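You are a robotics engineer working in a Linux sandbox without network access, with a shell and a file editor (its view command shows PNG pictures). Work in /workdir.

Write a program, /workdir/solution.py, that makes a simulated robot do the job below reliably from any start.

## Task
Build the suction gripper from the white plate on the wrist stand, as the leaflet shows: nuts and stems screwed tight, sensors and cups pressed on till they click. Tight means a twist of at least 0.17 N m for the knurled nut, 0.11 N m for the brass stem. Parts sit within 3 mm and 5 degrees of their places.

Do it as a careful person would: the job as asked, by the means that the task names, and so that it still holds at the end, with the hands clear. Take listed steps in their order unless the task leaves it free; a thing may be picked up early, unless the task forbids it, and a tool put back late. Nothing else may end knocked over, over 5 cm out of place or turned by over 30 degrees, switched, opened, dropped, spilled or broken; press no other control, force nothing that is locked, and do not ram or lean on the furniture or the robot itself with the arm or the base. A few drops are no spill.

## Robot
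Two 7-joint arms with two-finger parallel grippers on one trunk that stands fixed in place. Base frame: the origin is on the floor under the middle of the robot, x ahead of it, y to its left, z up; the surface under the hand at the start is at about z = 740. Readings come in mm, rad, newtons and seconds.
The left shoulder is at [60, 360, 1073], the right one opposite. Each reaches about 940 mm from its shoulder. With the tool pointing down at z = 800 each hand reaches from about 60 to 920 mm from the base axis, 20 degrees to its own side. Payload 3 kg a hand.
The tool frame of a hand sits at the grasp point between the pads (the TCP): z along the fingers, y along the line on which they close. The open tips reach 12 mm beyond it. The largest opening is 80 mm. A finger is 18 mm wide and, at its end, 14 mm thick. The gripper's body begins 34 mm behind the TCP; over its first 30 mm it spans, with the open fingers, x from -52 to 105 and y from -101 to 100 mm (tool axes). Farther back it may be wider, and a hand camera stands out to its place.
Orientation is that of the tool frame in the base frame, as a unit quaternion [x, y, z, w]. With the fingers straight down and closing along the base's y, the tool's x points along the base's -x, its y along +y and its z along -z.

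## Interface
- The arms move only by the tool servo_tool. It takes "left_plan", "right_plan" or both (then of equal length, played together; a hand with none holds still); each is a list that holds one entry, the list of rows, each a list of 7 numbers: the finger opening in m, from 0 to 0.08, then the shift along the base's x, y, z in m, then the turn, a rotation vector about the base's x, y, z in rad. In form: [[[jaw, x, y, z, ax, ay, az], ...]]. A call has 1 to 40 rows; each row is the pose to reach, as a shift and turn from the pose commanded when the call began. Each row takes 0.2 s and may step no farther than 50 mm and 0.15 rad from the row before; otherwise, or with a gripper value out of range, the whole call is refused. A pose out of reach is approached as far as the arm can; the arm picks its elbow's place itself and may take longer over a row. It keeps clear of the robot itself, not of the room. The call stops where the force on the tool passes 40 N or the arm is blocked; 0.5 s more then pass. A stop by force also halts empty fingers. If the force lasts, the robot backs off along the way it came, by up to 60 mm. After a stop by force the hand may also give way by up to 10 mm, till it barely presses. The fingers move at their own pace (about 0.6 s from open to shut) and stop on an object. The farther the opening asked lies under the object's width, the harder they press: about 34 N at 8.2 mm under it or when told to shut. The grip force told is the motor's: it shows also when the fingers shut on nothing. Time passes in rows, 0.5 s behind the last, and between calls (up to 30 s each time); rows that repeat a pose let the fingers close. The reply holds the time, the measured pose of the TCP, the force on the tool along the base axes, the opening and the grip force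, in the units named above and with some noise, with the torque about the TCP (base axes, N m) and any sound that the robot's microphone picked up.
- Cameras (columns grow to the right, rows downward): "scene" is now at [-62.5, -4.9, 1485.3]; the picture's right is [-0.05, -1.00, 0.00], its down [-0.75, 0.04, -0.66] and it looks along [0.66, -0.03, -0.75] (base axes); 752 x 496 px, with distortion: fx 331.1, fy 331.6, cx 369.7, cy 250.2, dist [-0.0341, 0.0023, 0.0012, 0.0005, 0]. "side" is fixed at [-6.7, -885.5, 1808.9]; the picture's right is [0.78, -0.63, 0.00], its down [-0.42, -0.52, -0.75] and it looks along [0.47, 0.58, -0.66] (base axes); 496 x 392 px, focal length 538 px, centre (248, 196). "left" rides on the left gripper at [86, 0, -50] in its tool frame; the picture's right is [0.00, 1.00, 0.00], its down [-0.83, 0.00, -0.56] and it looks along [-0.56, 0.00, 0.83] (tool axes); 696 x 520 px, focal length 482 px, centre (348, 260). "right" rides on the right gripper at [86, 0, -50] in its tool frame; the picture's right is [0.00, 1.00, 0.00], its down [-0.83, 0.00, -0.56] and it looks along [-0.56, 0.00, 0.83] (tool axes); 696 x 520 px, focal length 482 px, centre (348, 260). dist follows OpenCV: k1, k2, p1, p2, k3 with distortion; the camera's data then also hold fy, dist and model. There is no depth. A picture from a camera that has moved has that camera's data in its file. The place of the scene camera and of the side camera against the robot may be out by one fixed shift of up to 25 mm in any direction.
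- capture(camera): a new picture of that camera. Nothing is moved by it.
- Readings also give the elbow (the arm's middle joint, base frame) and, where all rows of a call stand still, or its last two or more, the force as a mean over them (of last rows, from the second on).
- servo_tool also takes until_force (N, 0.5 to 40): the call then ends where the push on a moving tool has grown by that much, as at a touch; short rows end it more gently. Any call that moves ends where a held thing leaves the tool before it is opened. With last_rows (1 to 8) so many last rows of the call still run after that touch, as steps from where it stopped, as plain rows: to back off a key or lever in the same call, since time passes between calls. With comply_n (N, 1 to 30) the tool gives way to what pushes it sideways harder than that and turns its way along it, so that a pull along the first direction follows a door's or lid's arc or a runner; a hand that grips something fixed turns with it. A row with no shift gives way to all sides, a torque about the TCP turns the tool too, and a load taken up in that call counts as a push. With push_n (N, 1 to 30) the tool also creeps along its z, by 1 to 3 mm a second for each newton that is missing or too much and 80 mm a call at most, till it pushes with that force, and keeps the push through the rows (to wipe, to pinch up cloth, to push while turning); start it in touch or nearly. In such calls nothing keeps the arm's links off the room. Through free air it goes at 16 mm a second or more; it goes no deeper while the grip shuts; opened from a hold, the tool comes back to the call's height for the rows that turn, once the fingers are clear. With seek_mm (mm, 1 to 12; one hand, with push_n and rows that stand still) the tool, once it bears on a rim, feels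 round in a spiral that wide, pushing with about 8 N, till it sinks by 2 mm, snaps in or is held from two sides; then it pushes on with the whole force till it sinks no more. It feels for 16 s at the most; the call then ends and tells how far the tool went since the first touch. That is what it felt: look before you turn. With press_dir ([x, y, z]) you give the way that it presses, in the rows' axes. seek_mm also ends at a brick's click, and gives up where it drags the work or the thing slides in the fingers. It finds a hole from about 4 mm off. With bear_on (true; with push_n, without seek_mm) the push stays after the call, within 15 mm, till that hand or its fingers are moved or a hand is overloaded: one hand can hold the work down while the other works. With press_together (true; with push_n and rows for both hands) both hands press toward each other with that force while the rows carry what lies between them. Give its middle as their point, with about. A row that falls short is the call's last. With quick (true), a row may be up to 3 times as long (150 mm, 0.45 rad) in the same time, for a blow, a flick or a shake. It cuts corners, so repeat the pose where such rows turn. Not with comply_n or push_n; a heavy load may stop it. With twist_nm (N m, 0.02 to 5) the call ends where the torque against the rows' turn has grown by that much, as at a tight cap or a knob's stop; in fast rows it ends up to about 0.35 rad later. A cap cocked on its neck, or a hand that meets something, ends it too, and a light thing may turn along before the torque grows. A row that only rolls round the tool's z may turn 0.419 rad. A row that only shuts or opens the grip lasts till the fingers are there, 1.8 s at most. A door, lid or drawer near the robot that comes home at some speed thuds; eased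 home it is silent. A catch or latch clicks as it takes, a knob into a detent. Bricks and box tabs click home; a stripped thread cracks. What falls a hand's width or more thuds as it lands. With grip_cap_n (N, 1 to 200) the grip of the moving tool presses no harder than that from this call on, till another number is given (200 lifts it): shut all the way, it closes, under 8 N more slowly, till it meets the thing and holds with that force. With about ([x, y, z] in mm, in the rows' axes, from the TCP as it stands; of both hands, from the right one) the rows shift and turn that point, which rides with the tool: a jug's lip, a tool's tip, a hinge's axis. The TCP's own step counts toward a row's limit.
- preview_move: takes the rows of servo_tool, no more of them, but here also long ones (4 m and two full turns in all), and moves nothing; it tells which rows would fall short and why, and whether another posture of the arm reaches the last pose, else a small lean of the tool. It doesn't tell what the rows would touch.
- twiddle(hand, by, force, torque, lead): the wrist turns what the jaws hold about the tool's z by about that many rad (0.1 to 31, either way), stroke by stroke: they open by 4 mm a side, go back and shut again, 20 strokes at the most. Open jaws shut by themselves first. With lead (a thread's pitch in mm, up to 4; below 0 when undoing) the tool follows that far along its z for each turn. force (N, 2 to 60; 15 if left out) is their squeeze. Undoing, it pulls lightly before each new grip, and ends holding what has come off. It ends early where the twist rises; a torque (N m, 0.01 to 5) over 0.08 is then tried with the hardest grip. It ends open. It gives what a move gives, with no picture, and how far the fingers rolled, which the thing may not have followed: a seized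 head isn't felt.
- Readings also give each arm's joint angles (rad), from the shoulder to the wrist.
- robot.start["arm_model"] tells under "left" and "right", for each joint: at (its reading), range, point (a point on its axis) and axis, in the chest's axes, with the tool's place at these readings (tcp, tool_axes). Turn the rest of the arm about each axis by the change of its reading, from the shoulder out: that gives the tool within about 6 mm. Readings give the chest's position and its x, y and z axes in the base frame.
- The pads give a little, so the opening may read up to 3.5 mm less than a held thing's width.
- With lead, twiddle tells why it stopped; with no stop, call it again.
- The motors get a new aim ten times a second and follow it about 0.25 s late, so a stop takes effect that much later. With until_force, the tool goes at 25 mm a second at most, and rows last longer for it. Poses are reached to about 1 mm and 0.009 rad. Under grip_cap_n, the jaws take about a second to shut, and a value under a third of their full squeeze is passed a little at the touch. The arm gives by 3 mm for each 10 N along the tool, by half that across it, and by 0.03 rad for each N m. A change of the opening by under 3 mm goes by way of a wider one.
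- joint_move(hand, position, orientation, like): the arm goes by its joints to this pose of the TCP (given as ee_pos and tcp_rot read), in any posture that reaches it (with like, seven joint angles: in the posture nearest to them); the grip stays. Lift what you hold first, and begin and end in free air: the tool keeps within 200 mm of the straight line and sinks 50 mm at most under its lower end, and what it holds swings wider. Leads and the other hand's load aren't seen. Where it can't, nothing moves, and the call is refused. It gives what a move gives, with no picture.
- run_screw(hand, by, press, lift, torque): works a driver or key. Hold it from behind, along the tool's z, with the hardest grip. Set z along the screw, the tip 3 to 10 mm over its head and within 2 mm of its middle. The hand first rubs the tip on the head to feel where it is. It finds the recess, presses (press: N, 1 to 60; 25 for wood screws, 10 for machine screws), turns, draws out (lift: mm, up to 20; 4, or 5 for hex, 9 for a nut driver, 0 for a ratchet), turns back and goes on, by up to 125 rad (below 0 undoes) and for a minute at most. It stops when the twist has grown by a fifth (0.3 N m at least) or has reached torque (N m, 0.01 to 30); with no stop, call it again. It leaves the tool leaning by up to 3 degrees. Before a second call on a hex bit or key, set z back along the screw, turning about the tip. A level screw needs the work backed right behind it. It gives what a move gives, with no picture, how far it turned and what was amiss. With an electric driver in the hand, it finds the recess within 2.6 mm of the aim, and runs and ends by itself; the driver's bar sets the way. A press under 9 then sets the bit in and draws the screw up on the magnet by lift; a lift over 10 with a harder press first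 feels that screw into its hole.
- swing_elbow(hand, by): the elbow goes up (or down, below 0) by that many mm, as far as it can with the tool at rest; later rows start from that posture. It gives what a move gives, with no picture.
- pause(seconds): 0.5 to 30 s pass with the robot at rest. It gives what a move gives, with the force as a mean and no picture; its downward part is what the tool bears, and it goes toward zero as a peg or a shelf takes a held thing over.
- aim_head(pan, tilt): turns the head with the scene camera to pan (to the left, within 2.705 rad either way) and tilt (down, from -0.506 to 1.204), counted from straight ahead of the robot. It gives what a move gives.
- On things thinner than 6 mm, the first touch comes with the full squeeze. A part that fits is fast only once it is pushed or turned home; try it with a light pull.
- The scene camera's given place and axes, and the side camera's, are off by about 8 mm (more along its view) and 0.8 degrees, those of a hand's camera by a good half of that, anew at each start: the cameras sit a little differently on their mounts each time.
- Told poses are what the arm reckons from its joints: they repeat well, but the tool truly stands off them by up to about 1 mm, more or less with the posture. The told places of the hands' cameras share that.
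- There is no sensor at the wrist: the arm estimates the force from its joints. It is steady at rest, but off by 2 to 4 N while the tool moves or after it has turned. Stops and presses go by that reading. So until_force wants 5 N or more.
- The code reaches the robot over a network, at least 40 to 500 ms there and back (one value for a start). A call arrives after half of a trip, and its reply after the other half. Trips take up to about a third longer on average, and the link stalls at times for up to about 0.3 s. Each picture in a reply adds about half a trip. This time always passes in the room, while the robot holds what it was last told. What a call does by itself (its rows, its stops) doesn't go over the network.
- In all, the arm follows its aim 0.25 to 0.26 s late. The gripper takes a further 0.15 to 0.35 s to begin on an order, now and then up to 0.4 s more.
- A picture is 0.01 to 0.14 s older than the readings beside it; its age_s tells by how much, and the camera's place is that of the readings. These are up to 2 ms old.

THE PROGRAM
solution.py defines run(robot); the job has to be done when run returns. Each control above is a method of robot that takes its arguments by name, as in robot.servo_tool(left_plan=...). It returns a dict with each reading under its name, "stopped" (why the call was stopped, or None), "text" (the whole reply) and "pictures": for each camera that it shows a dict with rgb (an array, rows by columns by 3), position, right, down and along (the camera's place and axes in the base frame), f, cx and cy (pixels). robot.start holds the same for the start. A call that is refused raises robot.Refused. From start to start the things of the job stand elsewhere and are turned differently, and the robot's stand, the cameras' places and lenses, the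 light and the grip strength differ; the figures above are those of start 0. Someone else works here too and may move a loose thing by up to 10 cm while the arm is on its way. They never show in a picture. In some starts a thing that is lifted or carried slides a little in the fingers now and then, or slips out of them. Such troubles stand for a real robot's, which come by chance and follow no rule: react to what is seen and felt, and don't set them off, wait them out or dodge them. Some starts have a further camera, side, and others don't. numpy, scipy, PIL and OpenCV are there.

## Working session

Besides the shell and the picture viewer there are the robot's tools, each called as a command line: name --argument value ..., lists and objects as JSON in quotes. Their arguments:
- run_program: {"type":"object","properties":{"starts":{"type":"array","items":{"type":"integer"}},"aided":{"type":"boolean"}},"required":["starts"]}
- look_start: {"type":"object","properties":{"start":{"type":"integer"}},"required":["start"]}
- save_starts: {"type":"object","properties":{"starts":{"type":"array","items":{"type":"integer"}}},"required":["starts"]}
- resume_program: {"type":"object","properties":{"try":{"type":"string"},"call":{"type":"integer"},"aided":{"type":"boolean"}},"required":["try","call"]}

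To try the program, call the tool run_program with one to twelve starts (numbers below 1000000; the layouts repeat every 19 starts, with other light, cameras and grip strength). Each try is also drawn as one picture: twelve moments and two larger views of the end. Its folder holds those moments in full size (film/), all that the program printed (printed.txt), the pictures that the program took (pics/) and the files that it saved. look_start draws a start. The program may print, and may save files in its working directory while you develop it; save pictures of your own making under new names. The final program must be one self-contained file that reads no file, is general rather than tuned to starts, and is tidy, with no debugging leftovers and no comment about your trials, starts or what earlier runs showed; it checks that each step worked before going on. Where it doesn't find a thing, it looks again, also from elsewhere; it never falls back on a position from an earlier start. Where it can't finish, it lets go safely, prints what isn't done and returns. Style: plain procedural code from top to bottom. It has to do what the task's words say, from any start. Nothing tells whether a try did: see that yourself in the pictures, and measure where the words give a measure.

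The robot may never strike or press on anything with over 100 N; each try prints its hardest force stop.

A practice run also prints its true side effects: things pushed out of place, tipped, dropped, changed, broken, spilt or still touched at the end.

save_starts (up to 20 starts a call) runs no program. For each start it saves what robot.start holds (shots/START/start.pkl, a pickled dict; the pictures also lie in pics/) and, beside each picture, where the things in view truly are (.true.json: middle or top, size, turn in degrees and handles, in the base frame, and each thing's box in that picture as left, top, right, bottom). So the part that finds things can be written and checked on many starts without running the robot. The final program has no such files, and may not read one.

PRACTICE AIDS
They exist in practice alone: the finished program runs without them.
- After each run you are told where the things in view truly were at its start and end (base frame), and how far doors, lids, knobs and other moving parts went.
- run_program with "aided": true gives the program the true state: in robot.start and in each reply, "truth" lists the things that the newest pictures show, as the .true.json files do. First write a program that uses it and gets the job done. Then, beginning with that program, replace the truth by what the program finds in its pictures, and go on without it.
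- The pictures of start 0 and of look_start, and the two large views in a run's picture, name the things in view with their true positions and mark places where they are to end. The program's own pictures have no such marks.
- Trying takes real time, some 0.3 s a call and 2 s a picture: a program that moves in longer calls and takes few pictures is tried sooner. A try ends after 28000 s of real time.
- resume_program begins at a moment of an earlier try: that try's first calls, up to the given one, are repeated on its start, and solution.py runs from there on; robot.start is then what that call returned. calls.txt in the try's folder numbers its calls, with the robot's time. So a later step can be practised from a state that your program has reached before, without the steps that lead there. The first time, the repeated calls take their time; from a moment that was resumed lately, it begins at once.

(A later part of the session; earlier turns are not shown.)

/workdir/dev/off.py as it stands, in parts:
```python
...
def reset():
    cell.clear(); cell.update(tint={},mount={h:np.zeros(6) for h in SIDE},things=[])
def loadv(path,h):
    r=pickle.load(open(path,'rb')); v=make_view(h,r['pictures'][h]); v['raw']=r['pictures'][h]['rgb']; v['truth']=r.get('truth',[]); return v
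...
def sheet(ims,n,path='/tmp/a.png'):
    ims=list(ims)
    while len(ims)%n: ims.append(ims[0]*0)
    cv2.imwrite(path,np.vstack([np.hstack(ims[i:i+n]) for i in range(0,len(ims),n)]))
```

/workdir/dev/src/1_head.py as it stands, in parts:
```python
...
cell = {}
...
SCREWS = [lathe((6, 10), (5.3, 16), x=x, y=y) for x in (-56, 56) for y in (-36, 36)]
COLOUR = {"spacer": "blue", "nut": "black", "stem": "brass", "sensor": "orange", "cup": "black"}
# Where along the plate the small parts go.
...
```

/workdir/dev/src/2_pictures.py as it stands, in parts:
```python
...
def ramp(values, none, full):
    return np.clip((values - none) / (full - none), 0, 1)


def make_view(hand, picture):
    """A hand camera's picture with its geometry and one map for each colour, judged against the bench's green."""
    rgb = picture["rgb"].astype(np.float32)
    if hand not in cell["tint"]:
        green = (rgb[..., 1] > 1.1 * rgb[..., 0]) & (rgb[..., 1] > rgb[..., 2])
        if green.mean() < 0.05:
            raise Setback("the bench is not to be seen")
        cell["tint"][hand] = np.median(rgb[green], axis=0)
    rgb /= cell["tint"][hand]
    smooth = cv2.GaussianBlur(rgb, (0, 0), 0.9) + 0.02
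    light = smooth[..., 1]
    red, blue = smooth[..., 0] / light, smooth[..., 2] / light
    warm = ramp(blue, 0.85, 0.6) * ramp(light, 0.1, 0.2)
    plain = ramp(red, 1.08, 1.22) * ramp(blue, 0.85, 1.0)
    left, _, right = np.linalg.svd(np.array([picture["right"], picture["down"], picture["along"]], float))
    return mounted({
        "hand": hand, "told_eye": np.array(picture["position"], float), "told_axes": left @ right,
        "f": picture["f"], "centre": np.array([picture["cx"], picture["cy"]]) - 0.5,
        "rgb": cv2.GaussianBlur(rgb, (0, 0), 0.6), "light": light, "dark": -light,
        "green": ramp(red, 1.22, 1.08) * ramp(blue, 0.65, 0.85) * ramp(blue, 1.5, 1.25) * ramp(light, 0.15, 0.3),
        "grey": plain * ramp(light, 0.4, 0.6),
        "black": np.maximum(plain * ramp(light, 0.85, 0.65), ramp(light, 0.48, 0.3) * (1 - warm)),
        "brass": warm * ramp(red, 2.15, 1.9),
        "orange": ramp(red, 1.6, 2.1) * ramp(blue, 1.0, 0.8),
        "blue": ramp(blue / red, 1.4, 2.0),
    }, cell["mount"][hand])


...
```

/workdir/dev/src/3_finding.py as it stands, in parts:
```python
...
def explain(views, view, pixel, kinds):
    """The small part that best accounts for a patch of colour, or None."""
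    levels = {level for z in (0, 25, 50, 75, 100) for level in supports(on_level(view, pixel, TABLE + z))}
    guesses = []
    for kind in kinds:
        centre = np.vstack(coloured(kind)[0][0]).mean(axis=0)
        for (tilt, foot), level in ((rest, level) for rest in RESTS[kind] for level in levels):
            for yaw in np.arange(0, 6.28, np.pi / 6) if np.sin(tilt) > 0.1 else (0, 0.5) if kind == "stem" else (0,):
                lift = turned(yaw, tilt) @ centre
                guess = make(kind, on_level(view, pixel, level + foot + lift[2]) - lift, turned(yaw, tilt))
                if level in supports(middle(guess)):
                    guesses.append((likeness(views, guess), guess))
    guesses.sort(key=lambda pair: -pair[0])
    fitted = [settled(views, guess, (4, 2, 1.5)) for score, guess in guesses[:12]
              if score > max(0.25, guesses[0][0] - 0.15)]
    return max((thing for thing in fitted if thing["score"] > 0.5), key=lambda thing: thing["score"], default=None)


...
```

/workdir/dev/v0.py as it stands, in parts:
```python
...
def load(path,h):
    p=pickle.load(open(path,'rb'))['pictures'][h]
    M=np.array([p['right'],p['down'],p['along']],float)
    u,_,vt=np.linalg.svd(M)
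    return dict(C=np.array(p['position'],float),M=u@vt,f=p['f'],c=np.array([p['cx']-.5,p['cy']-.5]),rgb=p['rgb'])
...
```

```bash
cd /workdir/dev && sed -i 's|np.arange(0, 6.28, np.pi / 6)|np.arange(0, 6.28, np.pi / 12)|; s|if thing\["score"\] > 0.5)|if thing["score"] > 0.4)|' src/3_finding.py && (python t3.py 0 2 4 7 8 9 > /tmp/o1 & python t3.py 10 11 12 15 16 17 > /tmp/o2; wait; cat /tmp/o1 /tmp/o2)
```

```text
START 0 plate [518.07 -98.62 752.  ] 0.86 t 1.5
  mount left [-3.2   0.49  0.97] [-0.1  -0.03  0.01] 0.3
  mount right [-3.25  3.86 -5.52] [ 0.07 -0.36 -0.25] 0.27
  times 2.0 3.9 4.7 {'nut': 2, 'stem': 4, 'sensor': 2, 'cup': 4}
   plate e0.7 y0 s0.90 | holder e1.1 y0 s0.88 | stand [660.38 -99.46 740.  ] 90.7 s0.90 | leaflet e3.3 y-0 s0.79 | spacer e0.9 y0 s0.87 | stem e0.3 y11 s0.67 | cup e1.4 s0.90 | nut e0.9 s0.62 | sensor e2.4 s0.68 | sensor e1.7 s0.78 | cup e1.3 s0.90 | stem e0.8 y-11 s0.67 | stem e1.2 y12 s0.67 | cup e1.1 s0.86 | stem e0.6 y-5 s0.69 | nut e0.9 s0.67 | cup e1.4 s0.91
START 2 plate [ 548.06 -219.48  752.  ] 0.79 t 1.3
  mount left [-1.68 -0.55 -5.61] [0.2  0.14 0.14] 0.27
  mount right [-0.44 -0.42 -7.38] [-0.66  0.07 -0.01] 0.18
  times 1.6 4.0 7.3 {'nut': 2, 'stem': 4, 'sensor': 2, 'cup': 4}
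   plate e0.9 y0 s0.88 | holder e0.7 y-0 s0.89 | stand [ 660.52 -150.55  740.  ] 90.6 s0.89 | leaflet e3.0 y-0 s0.77 | spacer e0.9 y0 s0.87 | nut e2.0 s0.64 | sensor e1.5 s0.76 | stem e0.3 y-1 s0.61 | cup e0.9 s0.88 | stem e0.5 y-5 s0.72 | cup e0.4 s0.86 | cup e0.2 s0.86 | stem e1.6 y4 s0.70 | stem e0.9 y12 s0.64 | sensor e2.3 s0.77 | cup e0.6 s0.86 | nut e1.3 s0.72
START 4 plate [509.28 -78.58 752.  ] 0.77 t 1.2
  mount left [-0.07 -0.74 -3.09] [-0.47  0.06  0.02] 0.22
  mount right [-2.69  0.19  1.33] [ 0.17 -0.29 -0.19] 0.19
  times 1.5 4.3 3.6 {'nut': 2, 'stem': 4, 'sensor': 2, 'cup': 4}
   plate e1.9 y0 s0.90 | holder e0.9 y0 s0.89 | stand [659.69  -0.13 740.  ] 90.3 s0.87 | leaflet e1.8 y-0 s0.80 | spacer e0.7 y-0 s0.78 | nut e0.8 s0.64 | cup e1.2 s0.83 | stem e1.9 y-1 s0.71 | stem e1.1 y-4 s0.74 | sensor e0.6 s0.75 | nut e0.7 s0.64 | stem e1.1 y-3 s0.71 | cup e0.6 s0.83 | sensor e1.4 s0.51 tilt 90/90 -16/-103.0 | cup e1.0 s0.77 | cup e1.0 s0.84 | stem e1.8 y-2 s0.80
START 7 plate [ 548.38 -157.5   752.  ] 0.82 t 1.2
  mount left [0.59 2.01 0.9 ] [-0.64 -0.01  0.27] 0.47
  mount right [-1.81  1.88  4.72] [-0.57  0.31  0.27] 0.32
  times 1.5 4.3 5.4 {'nut': 2, 'stem': 4, 'sensor': 2, 'cup': 4}
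   plate e0.1 y-0 s0.84 | holder e1.4 y-0 s0.86 | stand [710.07 -99.85 740.  ] 90.8 s0.87 | leaflet e3.0 y0 s0.56 | spacer e0.9 y-0 s0.84 | cup e2.3 s0.71 | stem e1.8 y-23 s0.63 | stem e0.6 y7 s0.70 | nut e1.2 s0.58 | cup e0.6 s0.73 | cup e2.1 s0.74 | sensor e1.3 s0.63 | sensor e0.5 s0.81 | cup e0.8 s0.74 | stem e0.1 y-3 s0.71 | nut e0.7 s0.70 | stem e1.3 y3 s0.72
START 8 plate [ 497.38 -133.41  752.  ] 0.82 t 1.3
  mount left [ 0.23 -0.39  3.16] [ 0.17 -0.02 -0.09] 0.22
  mount right [  0.32  -2.64 -10.05] [0.   0.3  0.17] 0.19
  times 1.6 4.5 7.1 {'nut': 2, 'stem': 4, 'sensor': 2, 'cup': 4}
   plate e0.5 y0 s0.88 | holder e0.7 y-0 s0.88 | stand [ 660.5 -150.1  740. ] 90.1 s0.90 | leaflet e4.9 y0 s0.75 | spacer e1.8 y0 s0.79 | cup e2.4 s0.77 | sensor e2.1 s0.63 | stem e0.4 y-1 s0.76 | cup e2.0 s0.69 | sensor e2.0 s0.61 | nut e1.6 s0.63 | cup e1.6 s0.77 | stem e0.2 y0 s0.69 | stem e0.7 y-0 s0.71 | stem e1.1 y-29 s0.74 tilt 90/90 88/-3.0 | nut e0.9 s0.72 | cup e4.2 s0.82
START 9 plate [517.41  56.4  752.  ] 0.87 t 1.2
  mount left [ 1.73  1.97 -6.91] [ 0.29 -0.05  0.02] 0.21
  mount right [3.46 2.94 5.49] [-0.18 -0.01  0.02] 0.23
  times 1.5 4.6 3.3 {'nut': 2, 'stem': 4, 'sensor': 2, 'cup': 4}
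   plate e0.7 y-0 s0.92 | holder e1.3 y-0 s0.90 | stand [660.2   49.39 740.  ] 89.8 s0.89 | leaflet e2.9 y-1 s0.83 | spacer e1.4 y-0 s0.81 | stem e0.2 y-4 s0.79 | nut e0.8 s0.73 | nut e1.6 s0.72 | stem e0.9 y2 s0.78 | sensor e1.2 s0.89 | cup e0.9 s0.86 | sensor e1.6 s0.88 | stem e1.0 y0 s0.79 | stem e2.0 y5 s0.79 | cup e0.7 s0.80 | cup e0.7 s0.84 | cup e1.7 s0.83
START 10 plate [ 602.23 -168.36  752.  ] 0.87 t 1.6
  mount left [ 0.71  6.04 -1.54] [-0.05 -0.27 -0.2 ] 0.3
  mount right [-5.44  3.86  3.28] [0.19 0.12 0.02] 0.25
  times 2.1 3.9 4.6 {'nut': 2, 'stem': 4, 'sensor': 2, 'cup': 4}
   plate e1.2 y-0 s0.87 | holder e1.4 y0 s0.87 | stand [711.05 -99.52 740.  ] 89.8 s0.89 | leaflet e3.1 y-1 s0.52 | spacer e0.3 y1 s0.83 | stem e2.2 y-2 s0.75 | stem e2.2 y0 s0.78 | sensor e1.6 s0.79 | nut e1.6 s0.70 | sensor e1.6 s0.81 | cup e0.9 s0.81 | cup e0.7 s0.84 | cup e1.0 s0.85 | cup e0.8 s0.86 | nut e0.6 s0.66 | stem e1.3 y-6 s0.75 | stem e2.1 y-13 s0.76
START 11 plate [554.03 -79.16 752.  ] 0.84 t 1.3
  mount left [ 3.61 -1.34  7.13] [ 0.01 -0.03  0.01] 0.28
  mount right [ 0.37 -2.31 -1.64] [-0.04  0.24  0.21] 0.26
  times 1.5 4.0 5.8 {'nut': 2, 'stem': 4, 'sensor': 2, 'cup': 4}
   plate e1.4 y0 s0.88 | holder e0.6 y0 s0.89 | stand [ 709.79 -151.17  740.  ] 90.2 s0.90 | leaflet e15.3 y-0 s0.65 | spacer e2.0 y0 s0.89 | cup e2.1 s0.80 | sensor e1.0 s0.82 | stem e1.4 y5 s0.74 | cup e2.3 s0.79 | nut e1.1 s0.72 | nut e0.9 s0.70 | cup e2.4 s0.81 | sensor e0.9 s0.82 | stem e1.7 y11 s0.76 | cup e1.4 s0.79 | stem e2.0 y2 s0.74 | stem e0.8 y-3 s0.74
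START 12 plate [521.34  48.1  752.  ] 0.82 t 1.3
  mount left [-0.15 -0.83  3.37] [-0.45 -0.02 -0.  ] 0.26
  mount right [ 2.28 -2.77  5.41] [0.35 0.54 0.5 ] 0.2
  times 1.7 4.5 5.7 {'nut': 2, 'stem': 4, 'sensor': 2, 'cup': 4}
   plate e1.9 y-0 s0.91 | holder e0.9 y-0 s0.90 | stand [657.82  49.51 740.  ] 90.0 s0.89 | leaflet e1.3 y-0 s0.82 | spacer e2.3 y-0 s0.77 | stem e1.6 y-2 s0.72 | stem e1.6 y1 s0.77 | nut e0.1 s0.69 | sensor e2.5 s0.78 | cup e2.3 s0.81 | stem e0.2 y-1 s0.76 | cup e3.2 s0.68 | stem e2.2 y8 s0.68 | cup e1.9 s0.81 | nut e1.6 s0.70 | cup e1.7 s0.78 | sensor e2.5 s0.80
START 15 plate [606.45  13.42 752.  ] 0.79 t 1.2
  mount left [-1.7  -3.94 -0.84] [ 0.55 -0.17 -0.11] 0.34
  mount right [ 4.78  3.   -6.56] [-0.39  0.06  0.17] 0.18
  times 1.6 4.4 4.2 {'nut': 2, 'stem': 4, 'sensor': 2, 'cup': 4}
   plate e2.3 y-0 s0.82 | holder e2.5 y-0 s0.89 | stand [711.9   -0.99 740.  ] 89.7 s0.85 | leaflet e5.3 y-1 s0.81 | spacer e2.9 y-1 s0.85 | nut e2.3 s0.71 | stem e1.7 y8 s0.77 | cup e2.0 s0.85 | cup e1.4 s0.75 | nut e2.2 s0.72 | cup e2.9 s0.79 | cup e2.3 s0.82 | stem e3.2 y6 s0.75 | stem e4.2 y5 s0.79 | sensor e1.7 s0.78 | stem e2.0 y-5 s0.73 | sensor e3.0 s0.84
START 16 plate [543.38  43.95 752.  ] 0.82 t 1.2
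  mount left [2.   3.98 1.71] [ 0.21 -0.05  0.05] 0.28
  mount right [-2.43  1.73 -9.35] [-0.01 -0.43 -0.18] 0.3
  times 1.5 4.3 3.4 {'nut': 2, 'stem': 4, 'sensor': 2, 'cup': 4}
   plate e1.4 y-1 s0.88 | holder e1.6 y0 s0.91 | stand [660.23  51.32 740.  ] 90.2 s0.88 | leaflet e3.4 y-0 s0.79 | spacer e1.2 y-0 s0.89 | stem e1.9 y-1 s0.77 | stem e1.2 y-0 s0.63 | cup e1.5 s0.75 | nut e1.5 s0.72 | sensor e2.1 s0.85 | cup e1.2 s0.83 | sensor e2.7 s0.81 | stem e2.1 y-2 s0.78 | stem e2.0 y3 s0.78 | cup e1.5 s0.77 | cup e0.6 s0.81 | nut e1.5 s0.76
START 17 plate [ 567.18 -111.88  752.  ] 0.8 t 1.3
  mount left [1.44 3.84 4.09] [-0.83  0.65  0.12] 0.44
  mount right [  3.75   4.16 -10.91] [-0.25  0.09  0.03] 0.2
  MISSING leaflet
  times 1.6 4.4 5.2 {'nut': 2, 'stem': 4, 'sensor': 2, 'cup': 4}
   plate e0.5 y0 s0.89 | holder e1.5 y0 s0.89 | stand [ 709.54 -100.08  740.  ] 90.3 s0.90 | spacer e0.3 y0 s0.82 | cup e0.3 s0.85 | sensor e2.1 s0.76 | stem e0.4 y2 s0.74 | stem e0.6 y-7 s0.73 | stem e1.2 y28 s0.71 tilt 90/90 17/109.0 | cup e0.9 s0.82 | stem e1.6 y-2 s0.74 | cup e0.6 s0.87 | nut e1.7 s0.67 | nut e1.8 s0.70 | cup e0.8 s0.85 | sensor e1.3 s0.81
```

```bash
cd /workdir/dev && python - <<'EOF'
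p='src/2_pictures.py'; s=open(p).read()
s=s.replace('''    left, _, right =''','''    green = ramp(red, 1.22, 1.08) * ramp(blue, 0.65, 0.85) * ramp(blue, 1.5, 1.25) * ramp(light, 0.15, 0.3)
    left, _, right =''')
s=s.replace('''        "green": ramp(red, 1.22, 1.08) * ramp(blue, 0.65, 0.85) * ramp(blue, 1.5, 1.25) * ramp(light, 0.15, 0.3),
''','''        "green": green, "not green": 1 - green,
''')
open(p,'w').write(s)
p='src/1_head.py'; s=open(p).read()
s=s.replace('COLOUR = {"spacer"','COLOUR = {"leaflet": "not green", "spacer"')
open(p,'w').write(s)
EOF
python t3.py 7 10 17 11 | grep -o 'leaflet[^|]*'
cat > t8.py <<'EOF'
exec(open('off.py').read())
reset(); cell.update(pickle.load(open('/tmp/cell0.pkl','rb')))
ims=[]
def lv(p):
    r=pickle.load(open(p,'rb')); return loadv(p,list(r['pictures'])[0])
for n in ['sp_held','sp_above','pl_held','pl_above','nut_held','nut_above','stem_held','stem_above','sens_held','sens_above','cup_held','sens_push10']:
    v=lv(glob.glob(f'../runs/00[68]_start0/{n}.pkl')[0])
    ims.append((255*(v['raw'][120:,98:598,::-1]/255.)**.7).astype(np.uint8))
sheet(ims,4)
EOF
python t8.py
```

```text
leaflet e367.6 y-2 s0.82 
leaflet e333.0 y2 s0.83 
leaflet e362.5 y6 s0.84 
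leaflet e356.2 y5 s0.83 
```

View /tmp/a.png

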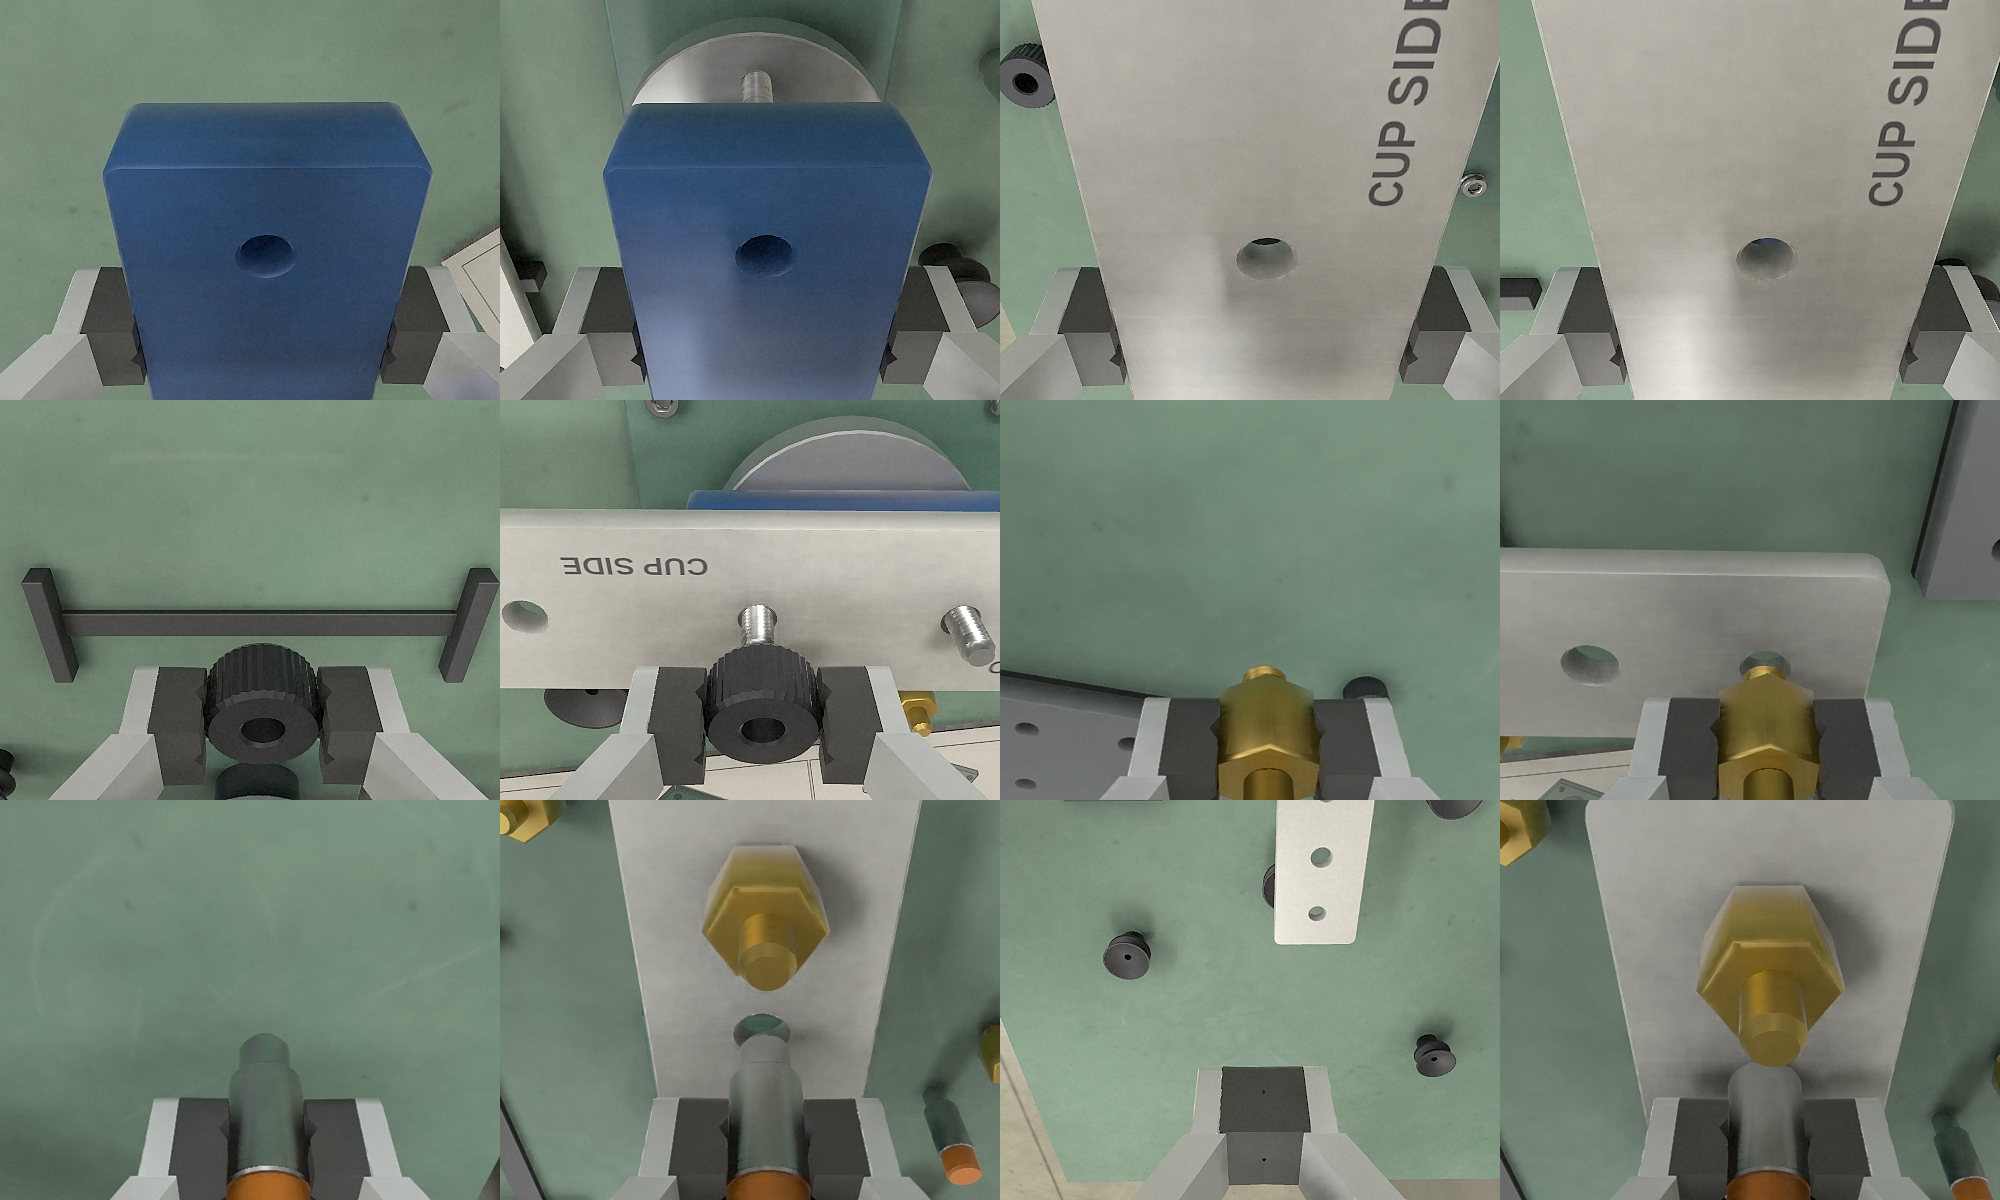

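```bash
cd /workdir && sed -n '/^def run/,$p' runs/006_start0/solution.py | tail -22; sed -n '/^def allow/,$p' runs/008_start0/solution.py; grep -n -A14 'TRUTH nut_above' runs/006_start0/printed.txt | cut -c1-260
```

```text
    print(robot.preview_move(right_plan=[[[0.08,0.2,0,-0.3,0,0,0],[0.08,0.2,0,-0.3,0,0,-3.0]]]))
    R=ori(-37)
    move(h,[708.6,-377.3,830],R)
    settle(h,[708.6,-377.3,790],R); settle(h,[708.6,-377.3,755],R)
    move(h,jaw=0); shift(h,[0,0,120]); truth(h,'spacer','sp_held')
    R=ori(-90)
    move(h,[660.6,-99.3,870],R); settle(h,[660.6,-99.3,849],R); truth(h,'spacer','sp_above')
    shift(h,[0,0,-50],until_force=8); truth(h,'spacer','sp_on')
    move(h,jaw=80); shift(h,[0,0,80])
    move(h,[521,-99.5,870],R);settle(h,[521,-99.5,790],R); settle(h,[521,-99.5,757],R)
    move(h,jaw=0); shift(h,[0,0,110]); truth(h,'white','pl_held')
    move(h,[660.6,-99.3,860],R); settle(h,[660.6,-99.3,839],R); truth(h,'white','pl_above')
    shift(h,[0,0,-32],until_force=8); truth(h,'white','pl_on')
    move(h,jaw=80); shift(h,[0,0,80])
    R=ori(0)
    move(h,[431.7,-102.5,890],R,jaw=50);settle(h,[431.7,-102.5,790],R); settle(h,[431.7,-102.5,755],R)
    move(h,jaw=0); shift(h,[0,0,110]); truth(h,'nut','nut_held')
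    move(h,[660.6,-125.3,865],R); settle(h,[660.6,-125.3,849],R); truth(h,'nut','nut_above')
    shift(h,[0,0,-20],until_force=8); truth(h,'nut','nut_on')
    for i in range(3):
        call(h,'twiddle',hand=h,by=6.28,lead=1.25,force=15,torque=0.22); truth(h,'nut',f'nut_tw{i}')
    print(S['r']['text'], list(S['r']))
def allow(h): return S['r'][h+" joints allow a turn about the tool's z of"]
def T(h): return S['r'][h+'_ft_torque'][2]
def screw(h,name,w,cap,steps):
    for i in range(9):
        jaw(h,0,grip_cap_n=cap)
        r=roll(h,5.4,13,-1,twist_nm=1.2); t=T(h)
        jaw(h,w); t-=T(h); print('HELD',t)
        truth(h,name,f'{name}{i}')
        if t>0.09 or r['stopped']: break
        roll(h,-5.4,13,1)
    roll(h,-2.5,6)
    for cap,a in steps:
        jaw(h,0,grip_cap_n=cap)
        r=roll(h,a,2,0); t=T(h)
        jaw(h,w); print('HELD',cap,a,t-T(h))
        truth(h,name,f't{name}{cap}_{a}')
def run(robot):
    init(robot); h='right'
    move(h,[660.3,-125.8,831],ori(0))
    roll(h,-3.6,9)
    screw(h,'nut',32,8,[(15,.2),(22,.2),(200,.2)])
    shift(h,[0,0,60]); move(h,[514.7,-336.5,890],ori(0),jaw=60)
    h='left'; R=ori(15)
    move(h,[443,230,820],R,jaw=40); move(h,[443,230,790],R); move(h,[443,230,762],R)
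    jaw(h,0); shift(h,[0,0,100]); truth(h,'stem','stem_held')
    move(h,[660,65,860],ori(0)); move(h,[660,65,842],ori(0)); truth(h,'stem','stem_above')
    shift(h,[0,0,-12],until_force=8); truth(h,'stem','stem_on')
    rows(h,[[0,0,0,0,0,0,0]]*3,push_n=8); truth(h,'stem','stem_push')
    roll(h,3.6,9,-.8); jaw(h,30); roll(h,-5.4,13); truth(h,'stem','stem_first')
    move(h,[pos(h)[0],pos(h)[1],832])
    screw(h,'stem',30,8,[(12,.2),(16,.2)])
    shift(h,[0,0,60])
    R=ori(0)
    move(h,[734,355,890],R,jaw=40); move(h,[734,355,810],R); move(h,[734,355,772],R)
    jaw(h,0,grip_cap_n=200); shift(h,[0,0,110]); truth(h,'sensor','sens_held')
    R=ori(-90)
    move(h,[660,25,885],R); move(h,[660,25,852],R); truth(h,'sensor','sens_above')
    shift(h,[0,0,-16],until_force=8); truth(h,'sensor','sens_on')
    for f in (10,18,26):
        rows(h,[[0,0,0,0,0,0,0]]*5,push_n=f); truth(h,'sensor',f'sens_push{f}')
    jaw(h,30); shift(h,[0,0,60]); move(h,[500,400,950],ori(0))
    h='right'; R=ori(0)
    move(h,[514.7,-336.5,800],R); move(h,[514.7,-336.5,763],R)
    jaw(h,0,grip_cap_n=200); shift(h,[0,0,140]); truth(h,'cup','cup_held')
    R=ori(90)
    move(h,[660.6,65.5,900],R); move(h,[660.6,65.5,870],R); truth(h,'cup','cup_above')
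    shift(h,[0,0,-18],until_force=8); truth(h,'cup','cup_on')
    for f in (10,18,26):
        rows(h,[[0,0,0,0,0,0,0]]*5,push_n=f); truth(h,'cup',f'cup_push{f}')
    rows(h,[[0,0,0,3,0,0,0]]); jaw(h,55); shift(h,[0,0,60]); truth(h,'cup',f'cup_end')
57:TRUTH nut_above [([554.0, 322.0, 747.0], 35.0, 0), ([661.0, -125.0, 841.0], 71.0, 1)]
58-move t 66.6 right [660.7, -125.0, 843.0] [-0.46  0.34  0.11] F [0.4, 0.8, -0.3] T [0.01, 0.19, 0.0] open 23.6 33.6 stop stopped in row 1 (right hand): the force on the tool changed by as much as was asked; the commanded pose now lies on the row's line, as f
59-TRUTH nut_on [([554.0, 322.0, 747.0], 35.0, 0), ([661.0, -125.0, 835.0], 71.0, 1)]
60-twiddle t 95.7 right [659.9, -126.1, 841.8] [-0.23  0.46 -0.46] F [-0.3, 0.8, 0.1] T [-0.02, 0.08, 0.01] open 38.1 0.1 stop None ['fingers rolled: 6.283', 'strokes: 4'] []
61-TRUTH nut_tw0 [([554.0, 322.0, 747.0], 35.0, 0), ([660.0, -126.0, 830.0], 72.0, 0)]
62-twiddle t 126.0 right [660.4, -126.0, 841.0] [-0.34  0.23 -0.46] F [-1.4, -2.0, 0.0] T [0.26, -0.07, -0.02] open 38.1 0.1 stop None ['fingers rolled: 6.283', 'strokes: 4'] []
63-TRUTH nut_tw1 [([554.0, 322.0, 747.0], 35.0, 0), ([660.0, -126.0, 828.0], 74.0, 0)]
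64-twiddle t 156.8 right [660.3, -125.8, 840.5] [-0.35  0.57 -0.46] F [0.4, -2.0, 0.4] T [0.23, 0.13, -0.09] open 37.6 0.1 stop None ['fingers rolled: 6.283', 'strokes: 4'] []
65-TRUTH nut_tw2 [([554.0, 322.0, 747.0], 35.0, 0), ([660.0, -126.0, 827.0], 89.0, 0)]
66-time: 156.8
67-left_ee_pos: [450.4, 448.9, 1049.4]
68-left_tcp_rot: [0.0, 1.0, 0.0, 0.0]
69-left_wrist_force: [0.4, -0.4, 2.4]
70-left_mean force: [0.38, -0.28, 2.5]
71-left_ft_torque: [0.16, 0.03, -0.05]
```

```bash
cd /workdir && grep -A32 'TRUTH stem_above' runs/008_start0/printed.txt | cut -c1-210; grep TRUTH runs/008_start0/printed.txt | cut -c1-110 | head -12
```

```text
TRUTH stem_above [([588.0, 63.0, 757.0], 93.0, 0), ([660.0, 65.0, 837.0], 0.0, 1), ([769.0, -49.0, 757.0], -20.0, 0), ([640.0, 205.0, 748.0], -90.0, 0)]
move t 286.2 left [661.4, 65.1, 833.6] [-0.11 -0.11  0.23] F [4.0, -2.0, -0.9] T [0.08, 0.01, 0.01] open 18.4 33.7 ["stopped in row 1 (left hand): the force on the tool changed by as much as was asked; the comm
TRUTH stem_on [([588.0, 63.0, 757.0], 93.0, 0), ([661.0, 65.0, 829.0], 0.0, 0), ([769.0, -49.0, 757.0], -20.0, 0), ([640.0, 205.0, 748.0], -90.0, 0)]
rows t 287.8 left [661.3, 65.1, 833.6] [-0.12 -0.23  0.23] F [2.1, -0.2, 9.2] T [0.13, 0.11, 0.0] open 18.4 34.1 [] []
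TRUTH stem_push [([588.0, 63.0, 757.0], 93.0, 0), ([661.0, 65.0, 829.0], 0.0, 0), ([769.0, -49.0, 757.0], -20.0, 0), ([640.0, 205.0, 748.0], -90.0, 0)]
roll t 290.6 left [660.8, 65.2, 832.7] [  0.04   0.36 154.23] F [4.0, 2.2, 12.0] T [0.05, 0.31, -0.23] open 18.4 33.6 [] []
jaw t 293.2 left [660.9, 65.2, 832.7] [  0.04   0.36 154.23] F [4.5, 0.2, -0.4] T [0.0, 0.13, -0.21] open 30.3 0.0 [] []
roll t 295.0 left [660.7, 66.0, 828.3] [  -0.03   -0.25 -111.19] F [3.8, 0.9, -0.4] T [-0.06, 0.21, -0.25] open 30.3 0.1 ['stops so far: 1, the hardest at 40 N', 'stopped in row 6 (left hand): the force on the 
TRUTH stem_first [([588.0, 63.0, 757.0], 93.0, 0), ([731.0, 90.0, 757.0], -7.0, 0), ([661.0, 65.0, 828.0], 154.0, 0), ([769.0, -49.0, 757.0], -20.0, 0), ([640.0, 205.0, 748.0], -90.0, 0)]
move t 296.2 left [660.4, 65.9, 831.7] [   0.03   -0.16 -111.35] F [3.1, -0.1, -1.4] T [0.01, 0.14, -0.28] open 30.3 0.0 ['stops so far: 1, the hardest at 40 N'] []
jaw t 298.1 left [661.1, 65.7, 832.8] [   0.03   -0.16 -111.35] F [2.5, 0.9, 1.1] T [-0.1, 0.13, -0.23] open 21.4 8.7 ['stops so far: 1, the hardest at 40 N'] []
roll t 301.5 left [658.5, 65.1, 832.3] [ 0.16  0.   87.73] F [-6.1, -0.5, 2.8] T [0.04, -0.03, 0.08] open 18.9 6.3 ['stops so far: 1, the hardest at 40 N'] []
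jaw t 303.2 left [658.6, 65.1, 832.3] [ 0.    0.   87.57] F [-0.4, -0.8, 0.3] T [0.05, -0.06, 0.09] open 29.8 0.1 ['stops so far: 1, the hardest at 40 N'] []
HELD -0.009999999999999995
TRUTH stem0 [([588.0, 63.0, 757.0], 93.0, 0), ([731.0, 90.0, 757.0], -7.0, 0), ([659.0, 65.0, 828.0], -32.0, 0), ([769.0, -49.0, 757.0], -20.0, 0), ([640.0, 205.0, 748.0], -90.0, 0)]
roll t 306.9 left [661.5, 66.5, 832.7] [-0.   -0.36 38.03] F [-3.8, -1.8, 0.6] T [0.14, -0.18, 0.2] open 29.8 0.0 ['stops so far: 1, the hardest at 40 N'] []
jaw t 308.6 left [661.2, 66.4, 832.6] [ 0.11 -0.4  37.7 ] F [-4.2, 0.2, 2.2] T [0.21, -0.09, 0.25] open 20.2 7.8 ['stops so far: 1, the hardest at 40 N'] []
roll t 311.9 left [659.6, 65.9, 832.3] [ 0.01 -0.32 87.49] F [-0.3, 2.7, -1.2] T [-0.05, 0.15, -0.11] open 18.9 9.8 ['stops so far: 1, the hardest at 40 N'] []
jaw t 313.6 left [659.6, 65.9, 832.4] [ 0.01 -0.32 87.41] F [2.3, 1.6, -1.9] T [-0.1, 0.09, -0.12] open 29.8 0.1 ['stops so far: 1, the hardest at 40 N'] []
HELD 0.009999999999999995
TRUTH stem1 [([588.0, 63.0, 757.0], 93.0, 0), ([731.0, 90.0, 757.0], -7.0, 0), ([660.0, 65.0, 827.0], 28.0, 0), ([769.0, -49.0, 757.0], -20.0, 0), ([640.0, 205.0, 748.0], -90.0, 0)]
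roll t 317.2 left [660.7, 66.2, 833.2] [-0.04 -0.47 37.7 ] F [-1.2, 2.5, -0.4] T [-0.19, -0.01, 0.04] open 29.8 0.0 ['stops so far: 1, the hardest at 40 N'] []
jaw t 319.1 left [660.6, 66.0, 833.0] [-0.04 -0.47 37.34] F [-1.3, 1.6, 0.5] T [-0.2, -0.06, 0.06] open 20.1 7.5 ['stops so far: 1, the hardest at 40 N'] []
roll t 322.4 left [659.9, 66.0, 832.2] [ 0.17 -0.32 87.49] F [1.2, -0.6, 0.3] T [0.11, 0.05, -0.29] open 18.9 9.5 ['stops so far: 1, the hardest at 40 N'] []
jaw t 323.7 left [660.7, 65.8, 832.2] [ 0.08 -0.24 88.38] F [4.4, -1.7, 0.1] T [0.07, 0.13, -0.31] open 29.8 0.0 ['stops so far: 1, the hardest at 40 N'] []
HELD 0.020000000000000018
TRUTH stem2 [([588.0, 63.0, 757.0], 93.0, 0), ([731.0, 90.0, 757.0], -7.0, 0), ([660.0, 65.0, 826.0], 88.0, 0), ([769.0, -49.0, 757.0], -20.0, 0), ([640.0, 205.0, 748.0], -90.0, 0)]
roll t 327.3 left [660.7, 66.3, 833.2] [ 0.07 -0.15 37.7 ] F [1.8, -0.8, -2.0] T [0.19, 0.08, 0.02] open 29.8 0.0 ['stops so far: 1, the hardest at 40 N'] []
jaw t 329.2 left [661.0, 65.9, 833.0] [-0.07 -0.22 37.56] F [2.1, -2.1, -1.2] T [0.13, -0.06, 0.0] open 19.9 5.4 ['stops so far: 1, the hardest at 40 N'] []
roll t 332.7 left [659.2, 65.6, 832.5] [ 0.16  0.   87.73] F [-1.8, 0.3, 0.3] T [-0.27, 0.13, -0.16] open 21.1 14.4 ['stops so far: 1, the hardest at 40 N'] []
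jaw t 334.4 left [659.2, 65.6, 832.5] [ 0.16  0.   87.49] F [3.7, 1.1, 0.0] T [-0.22, 0.18, -0.18] open 30.4 0.1 ['stops so far: 1, the hardest at 40 N'] []
HELD 0.01999999999999999
TRUTH stem3 [([588.0, 63.0, 757.0], 93.0, 0), ([731.0, 90.0, 757.0], -7.0, 0), ([660.0, 65.0, 826.0], 0.0, 0), ([769.0, -49.0, 757.0], -20.0, 0), ([640.0, 205.0, 748.0], -90.0, 0)]
TRUTH nut0 [([554.0, 322.0, 747.0], 35.0, 0), ([660.0, -126.0, 826.0], 141.0, 0)]
TRUTH nut1 [([554.0, 322.0, 747.0], 35.0, 0), ([660.0, -126.0, 825.0], -167.0, 0)]
TRUTH nut2 [([554.0, 322.0, 747.0], 35.0, 0), ([660.0, -126.0, 824.0], -103.0, 0)]
TRUTH nut3 [([554.0, 322.0, 747.0], 35.0, 0), ([660.0, -126.0, 823.0], -46.0, 0)]
TRUTH nut4 [([554.0, 322.0, 747.0], 35.0, 0), ([660.0, -126.0, 823.0], -55.0, 0)]
TRUTH nut5 [([554.0, 322.0, 747.0], 35.0, 0), ([660.0, -126.0, 823.0], -58.0, 0)]
TRUTH nut6 [([554.0, 322.0, 747.0], 35.0, 0), ([660.0, -126.0, 823.0], -59.0, 0)]
TRUTH nut7 [([554.0, 322.0, 747.0], 35.0, 0), ([660.0, -126.0, 823.0], -60.0, 0)]
TRUTH nut8 [([554.0, 322.0, 747.0], 35.0, 0), ([660.0, -126.0, 823.0], -60.0, 0)]
TRUTH tnut15_0.2 [([554.0, 322.0, 747.0], 35.0, 0), ([660.0, -126.0, 823.0], -60.0, 0)]
TRUTH tnut22_0.2 [([554.0, 322.0, 747.0], 35.0, 0), ([660.0, -126.0, 823.0], -60.0, 0)]
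TRUTH tnut200_0.2 [([554.0, 322.0, 747.0], 35.0, 0), ([660.0, -126.0, 823.0], -60.0, 0)]
```

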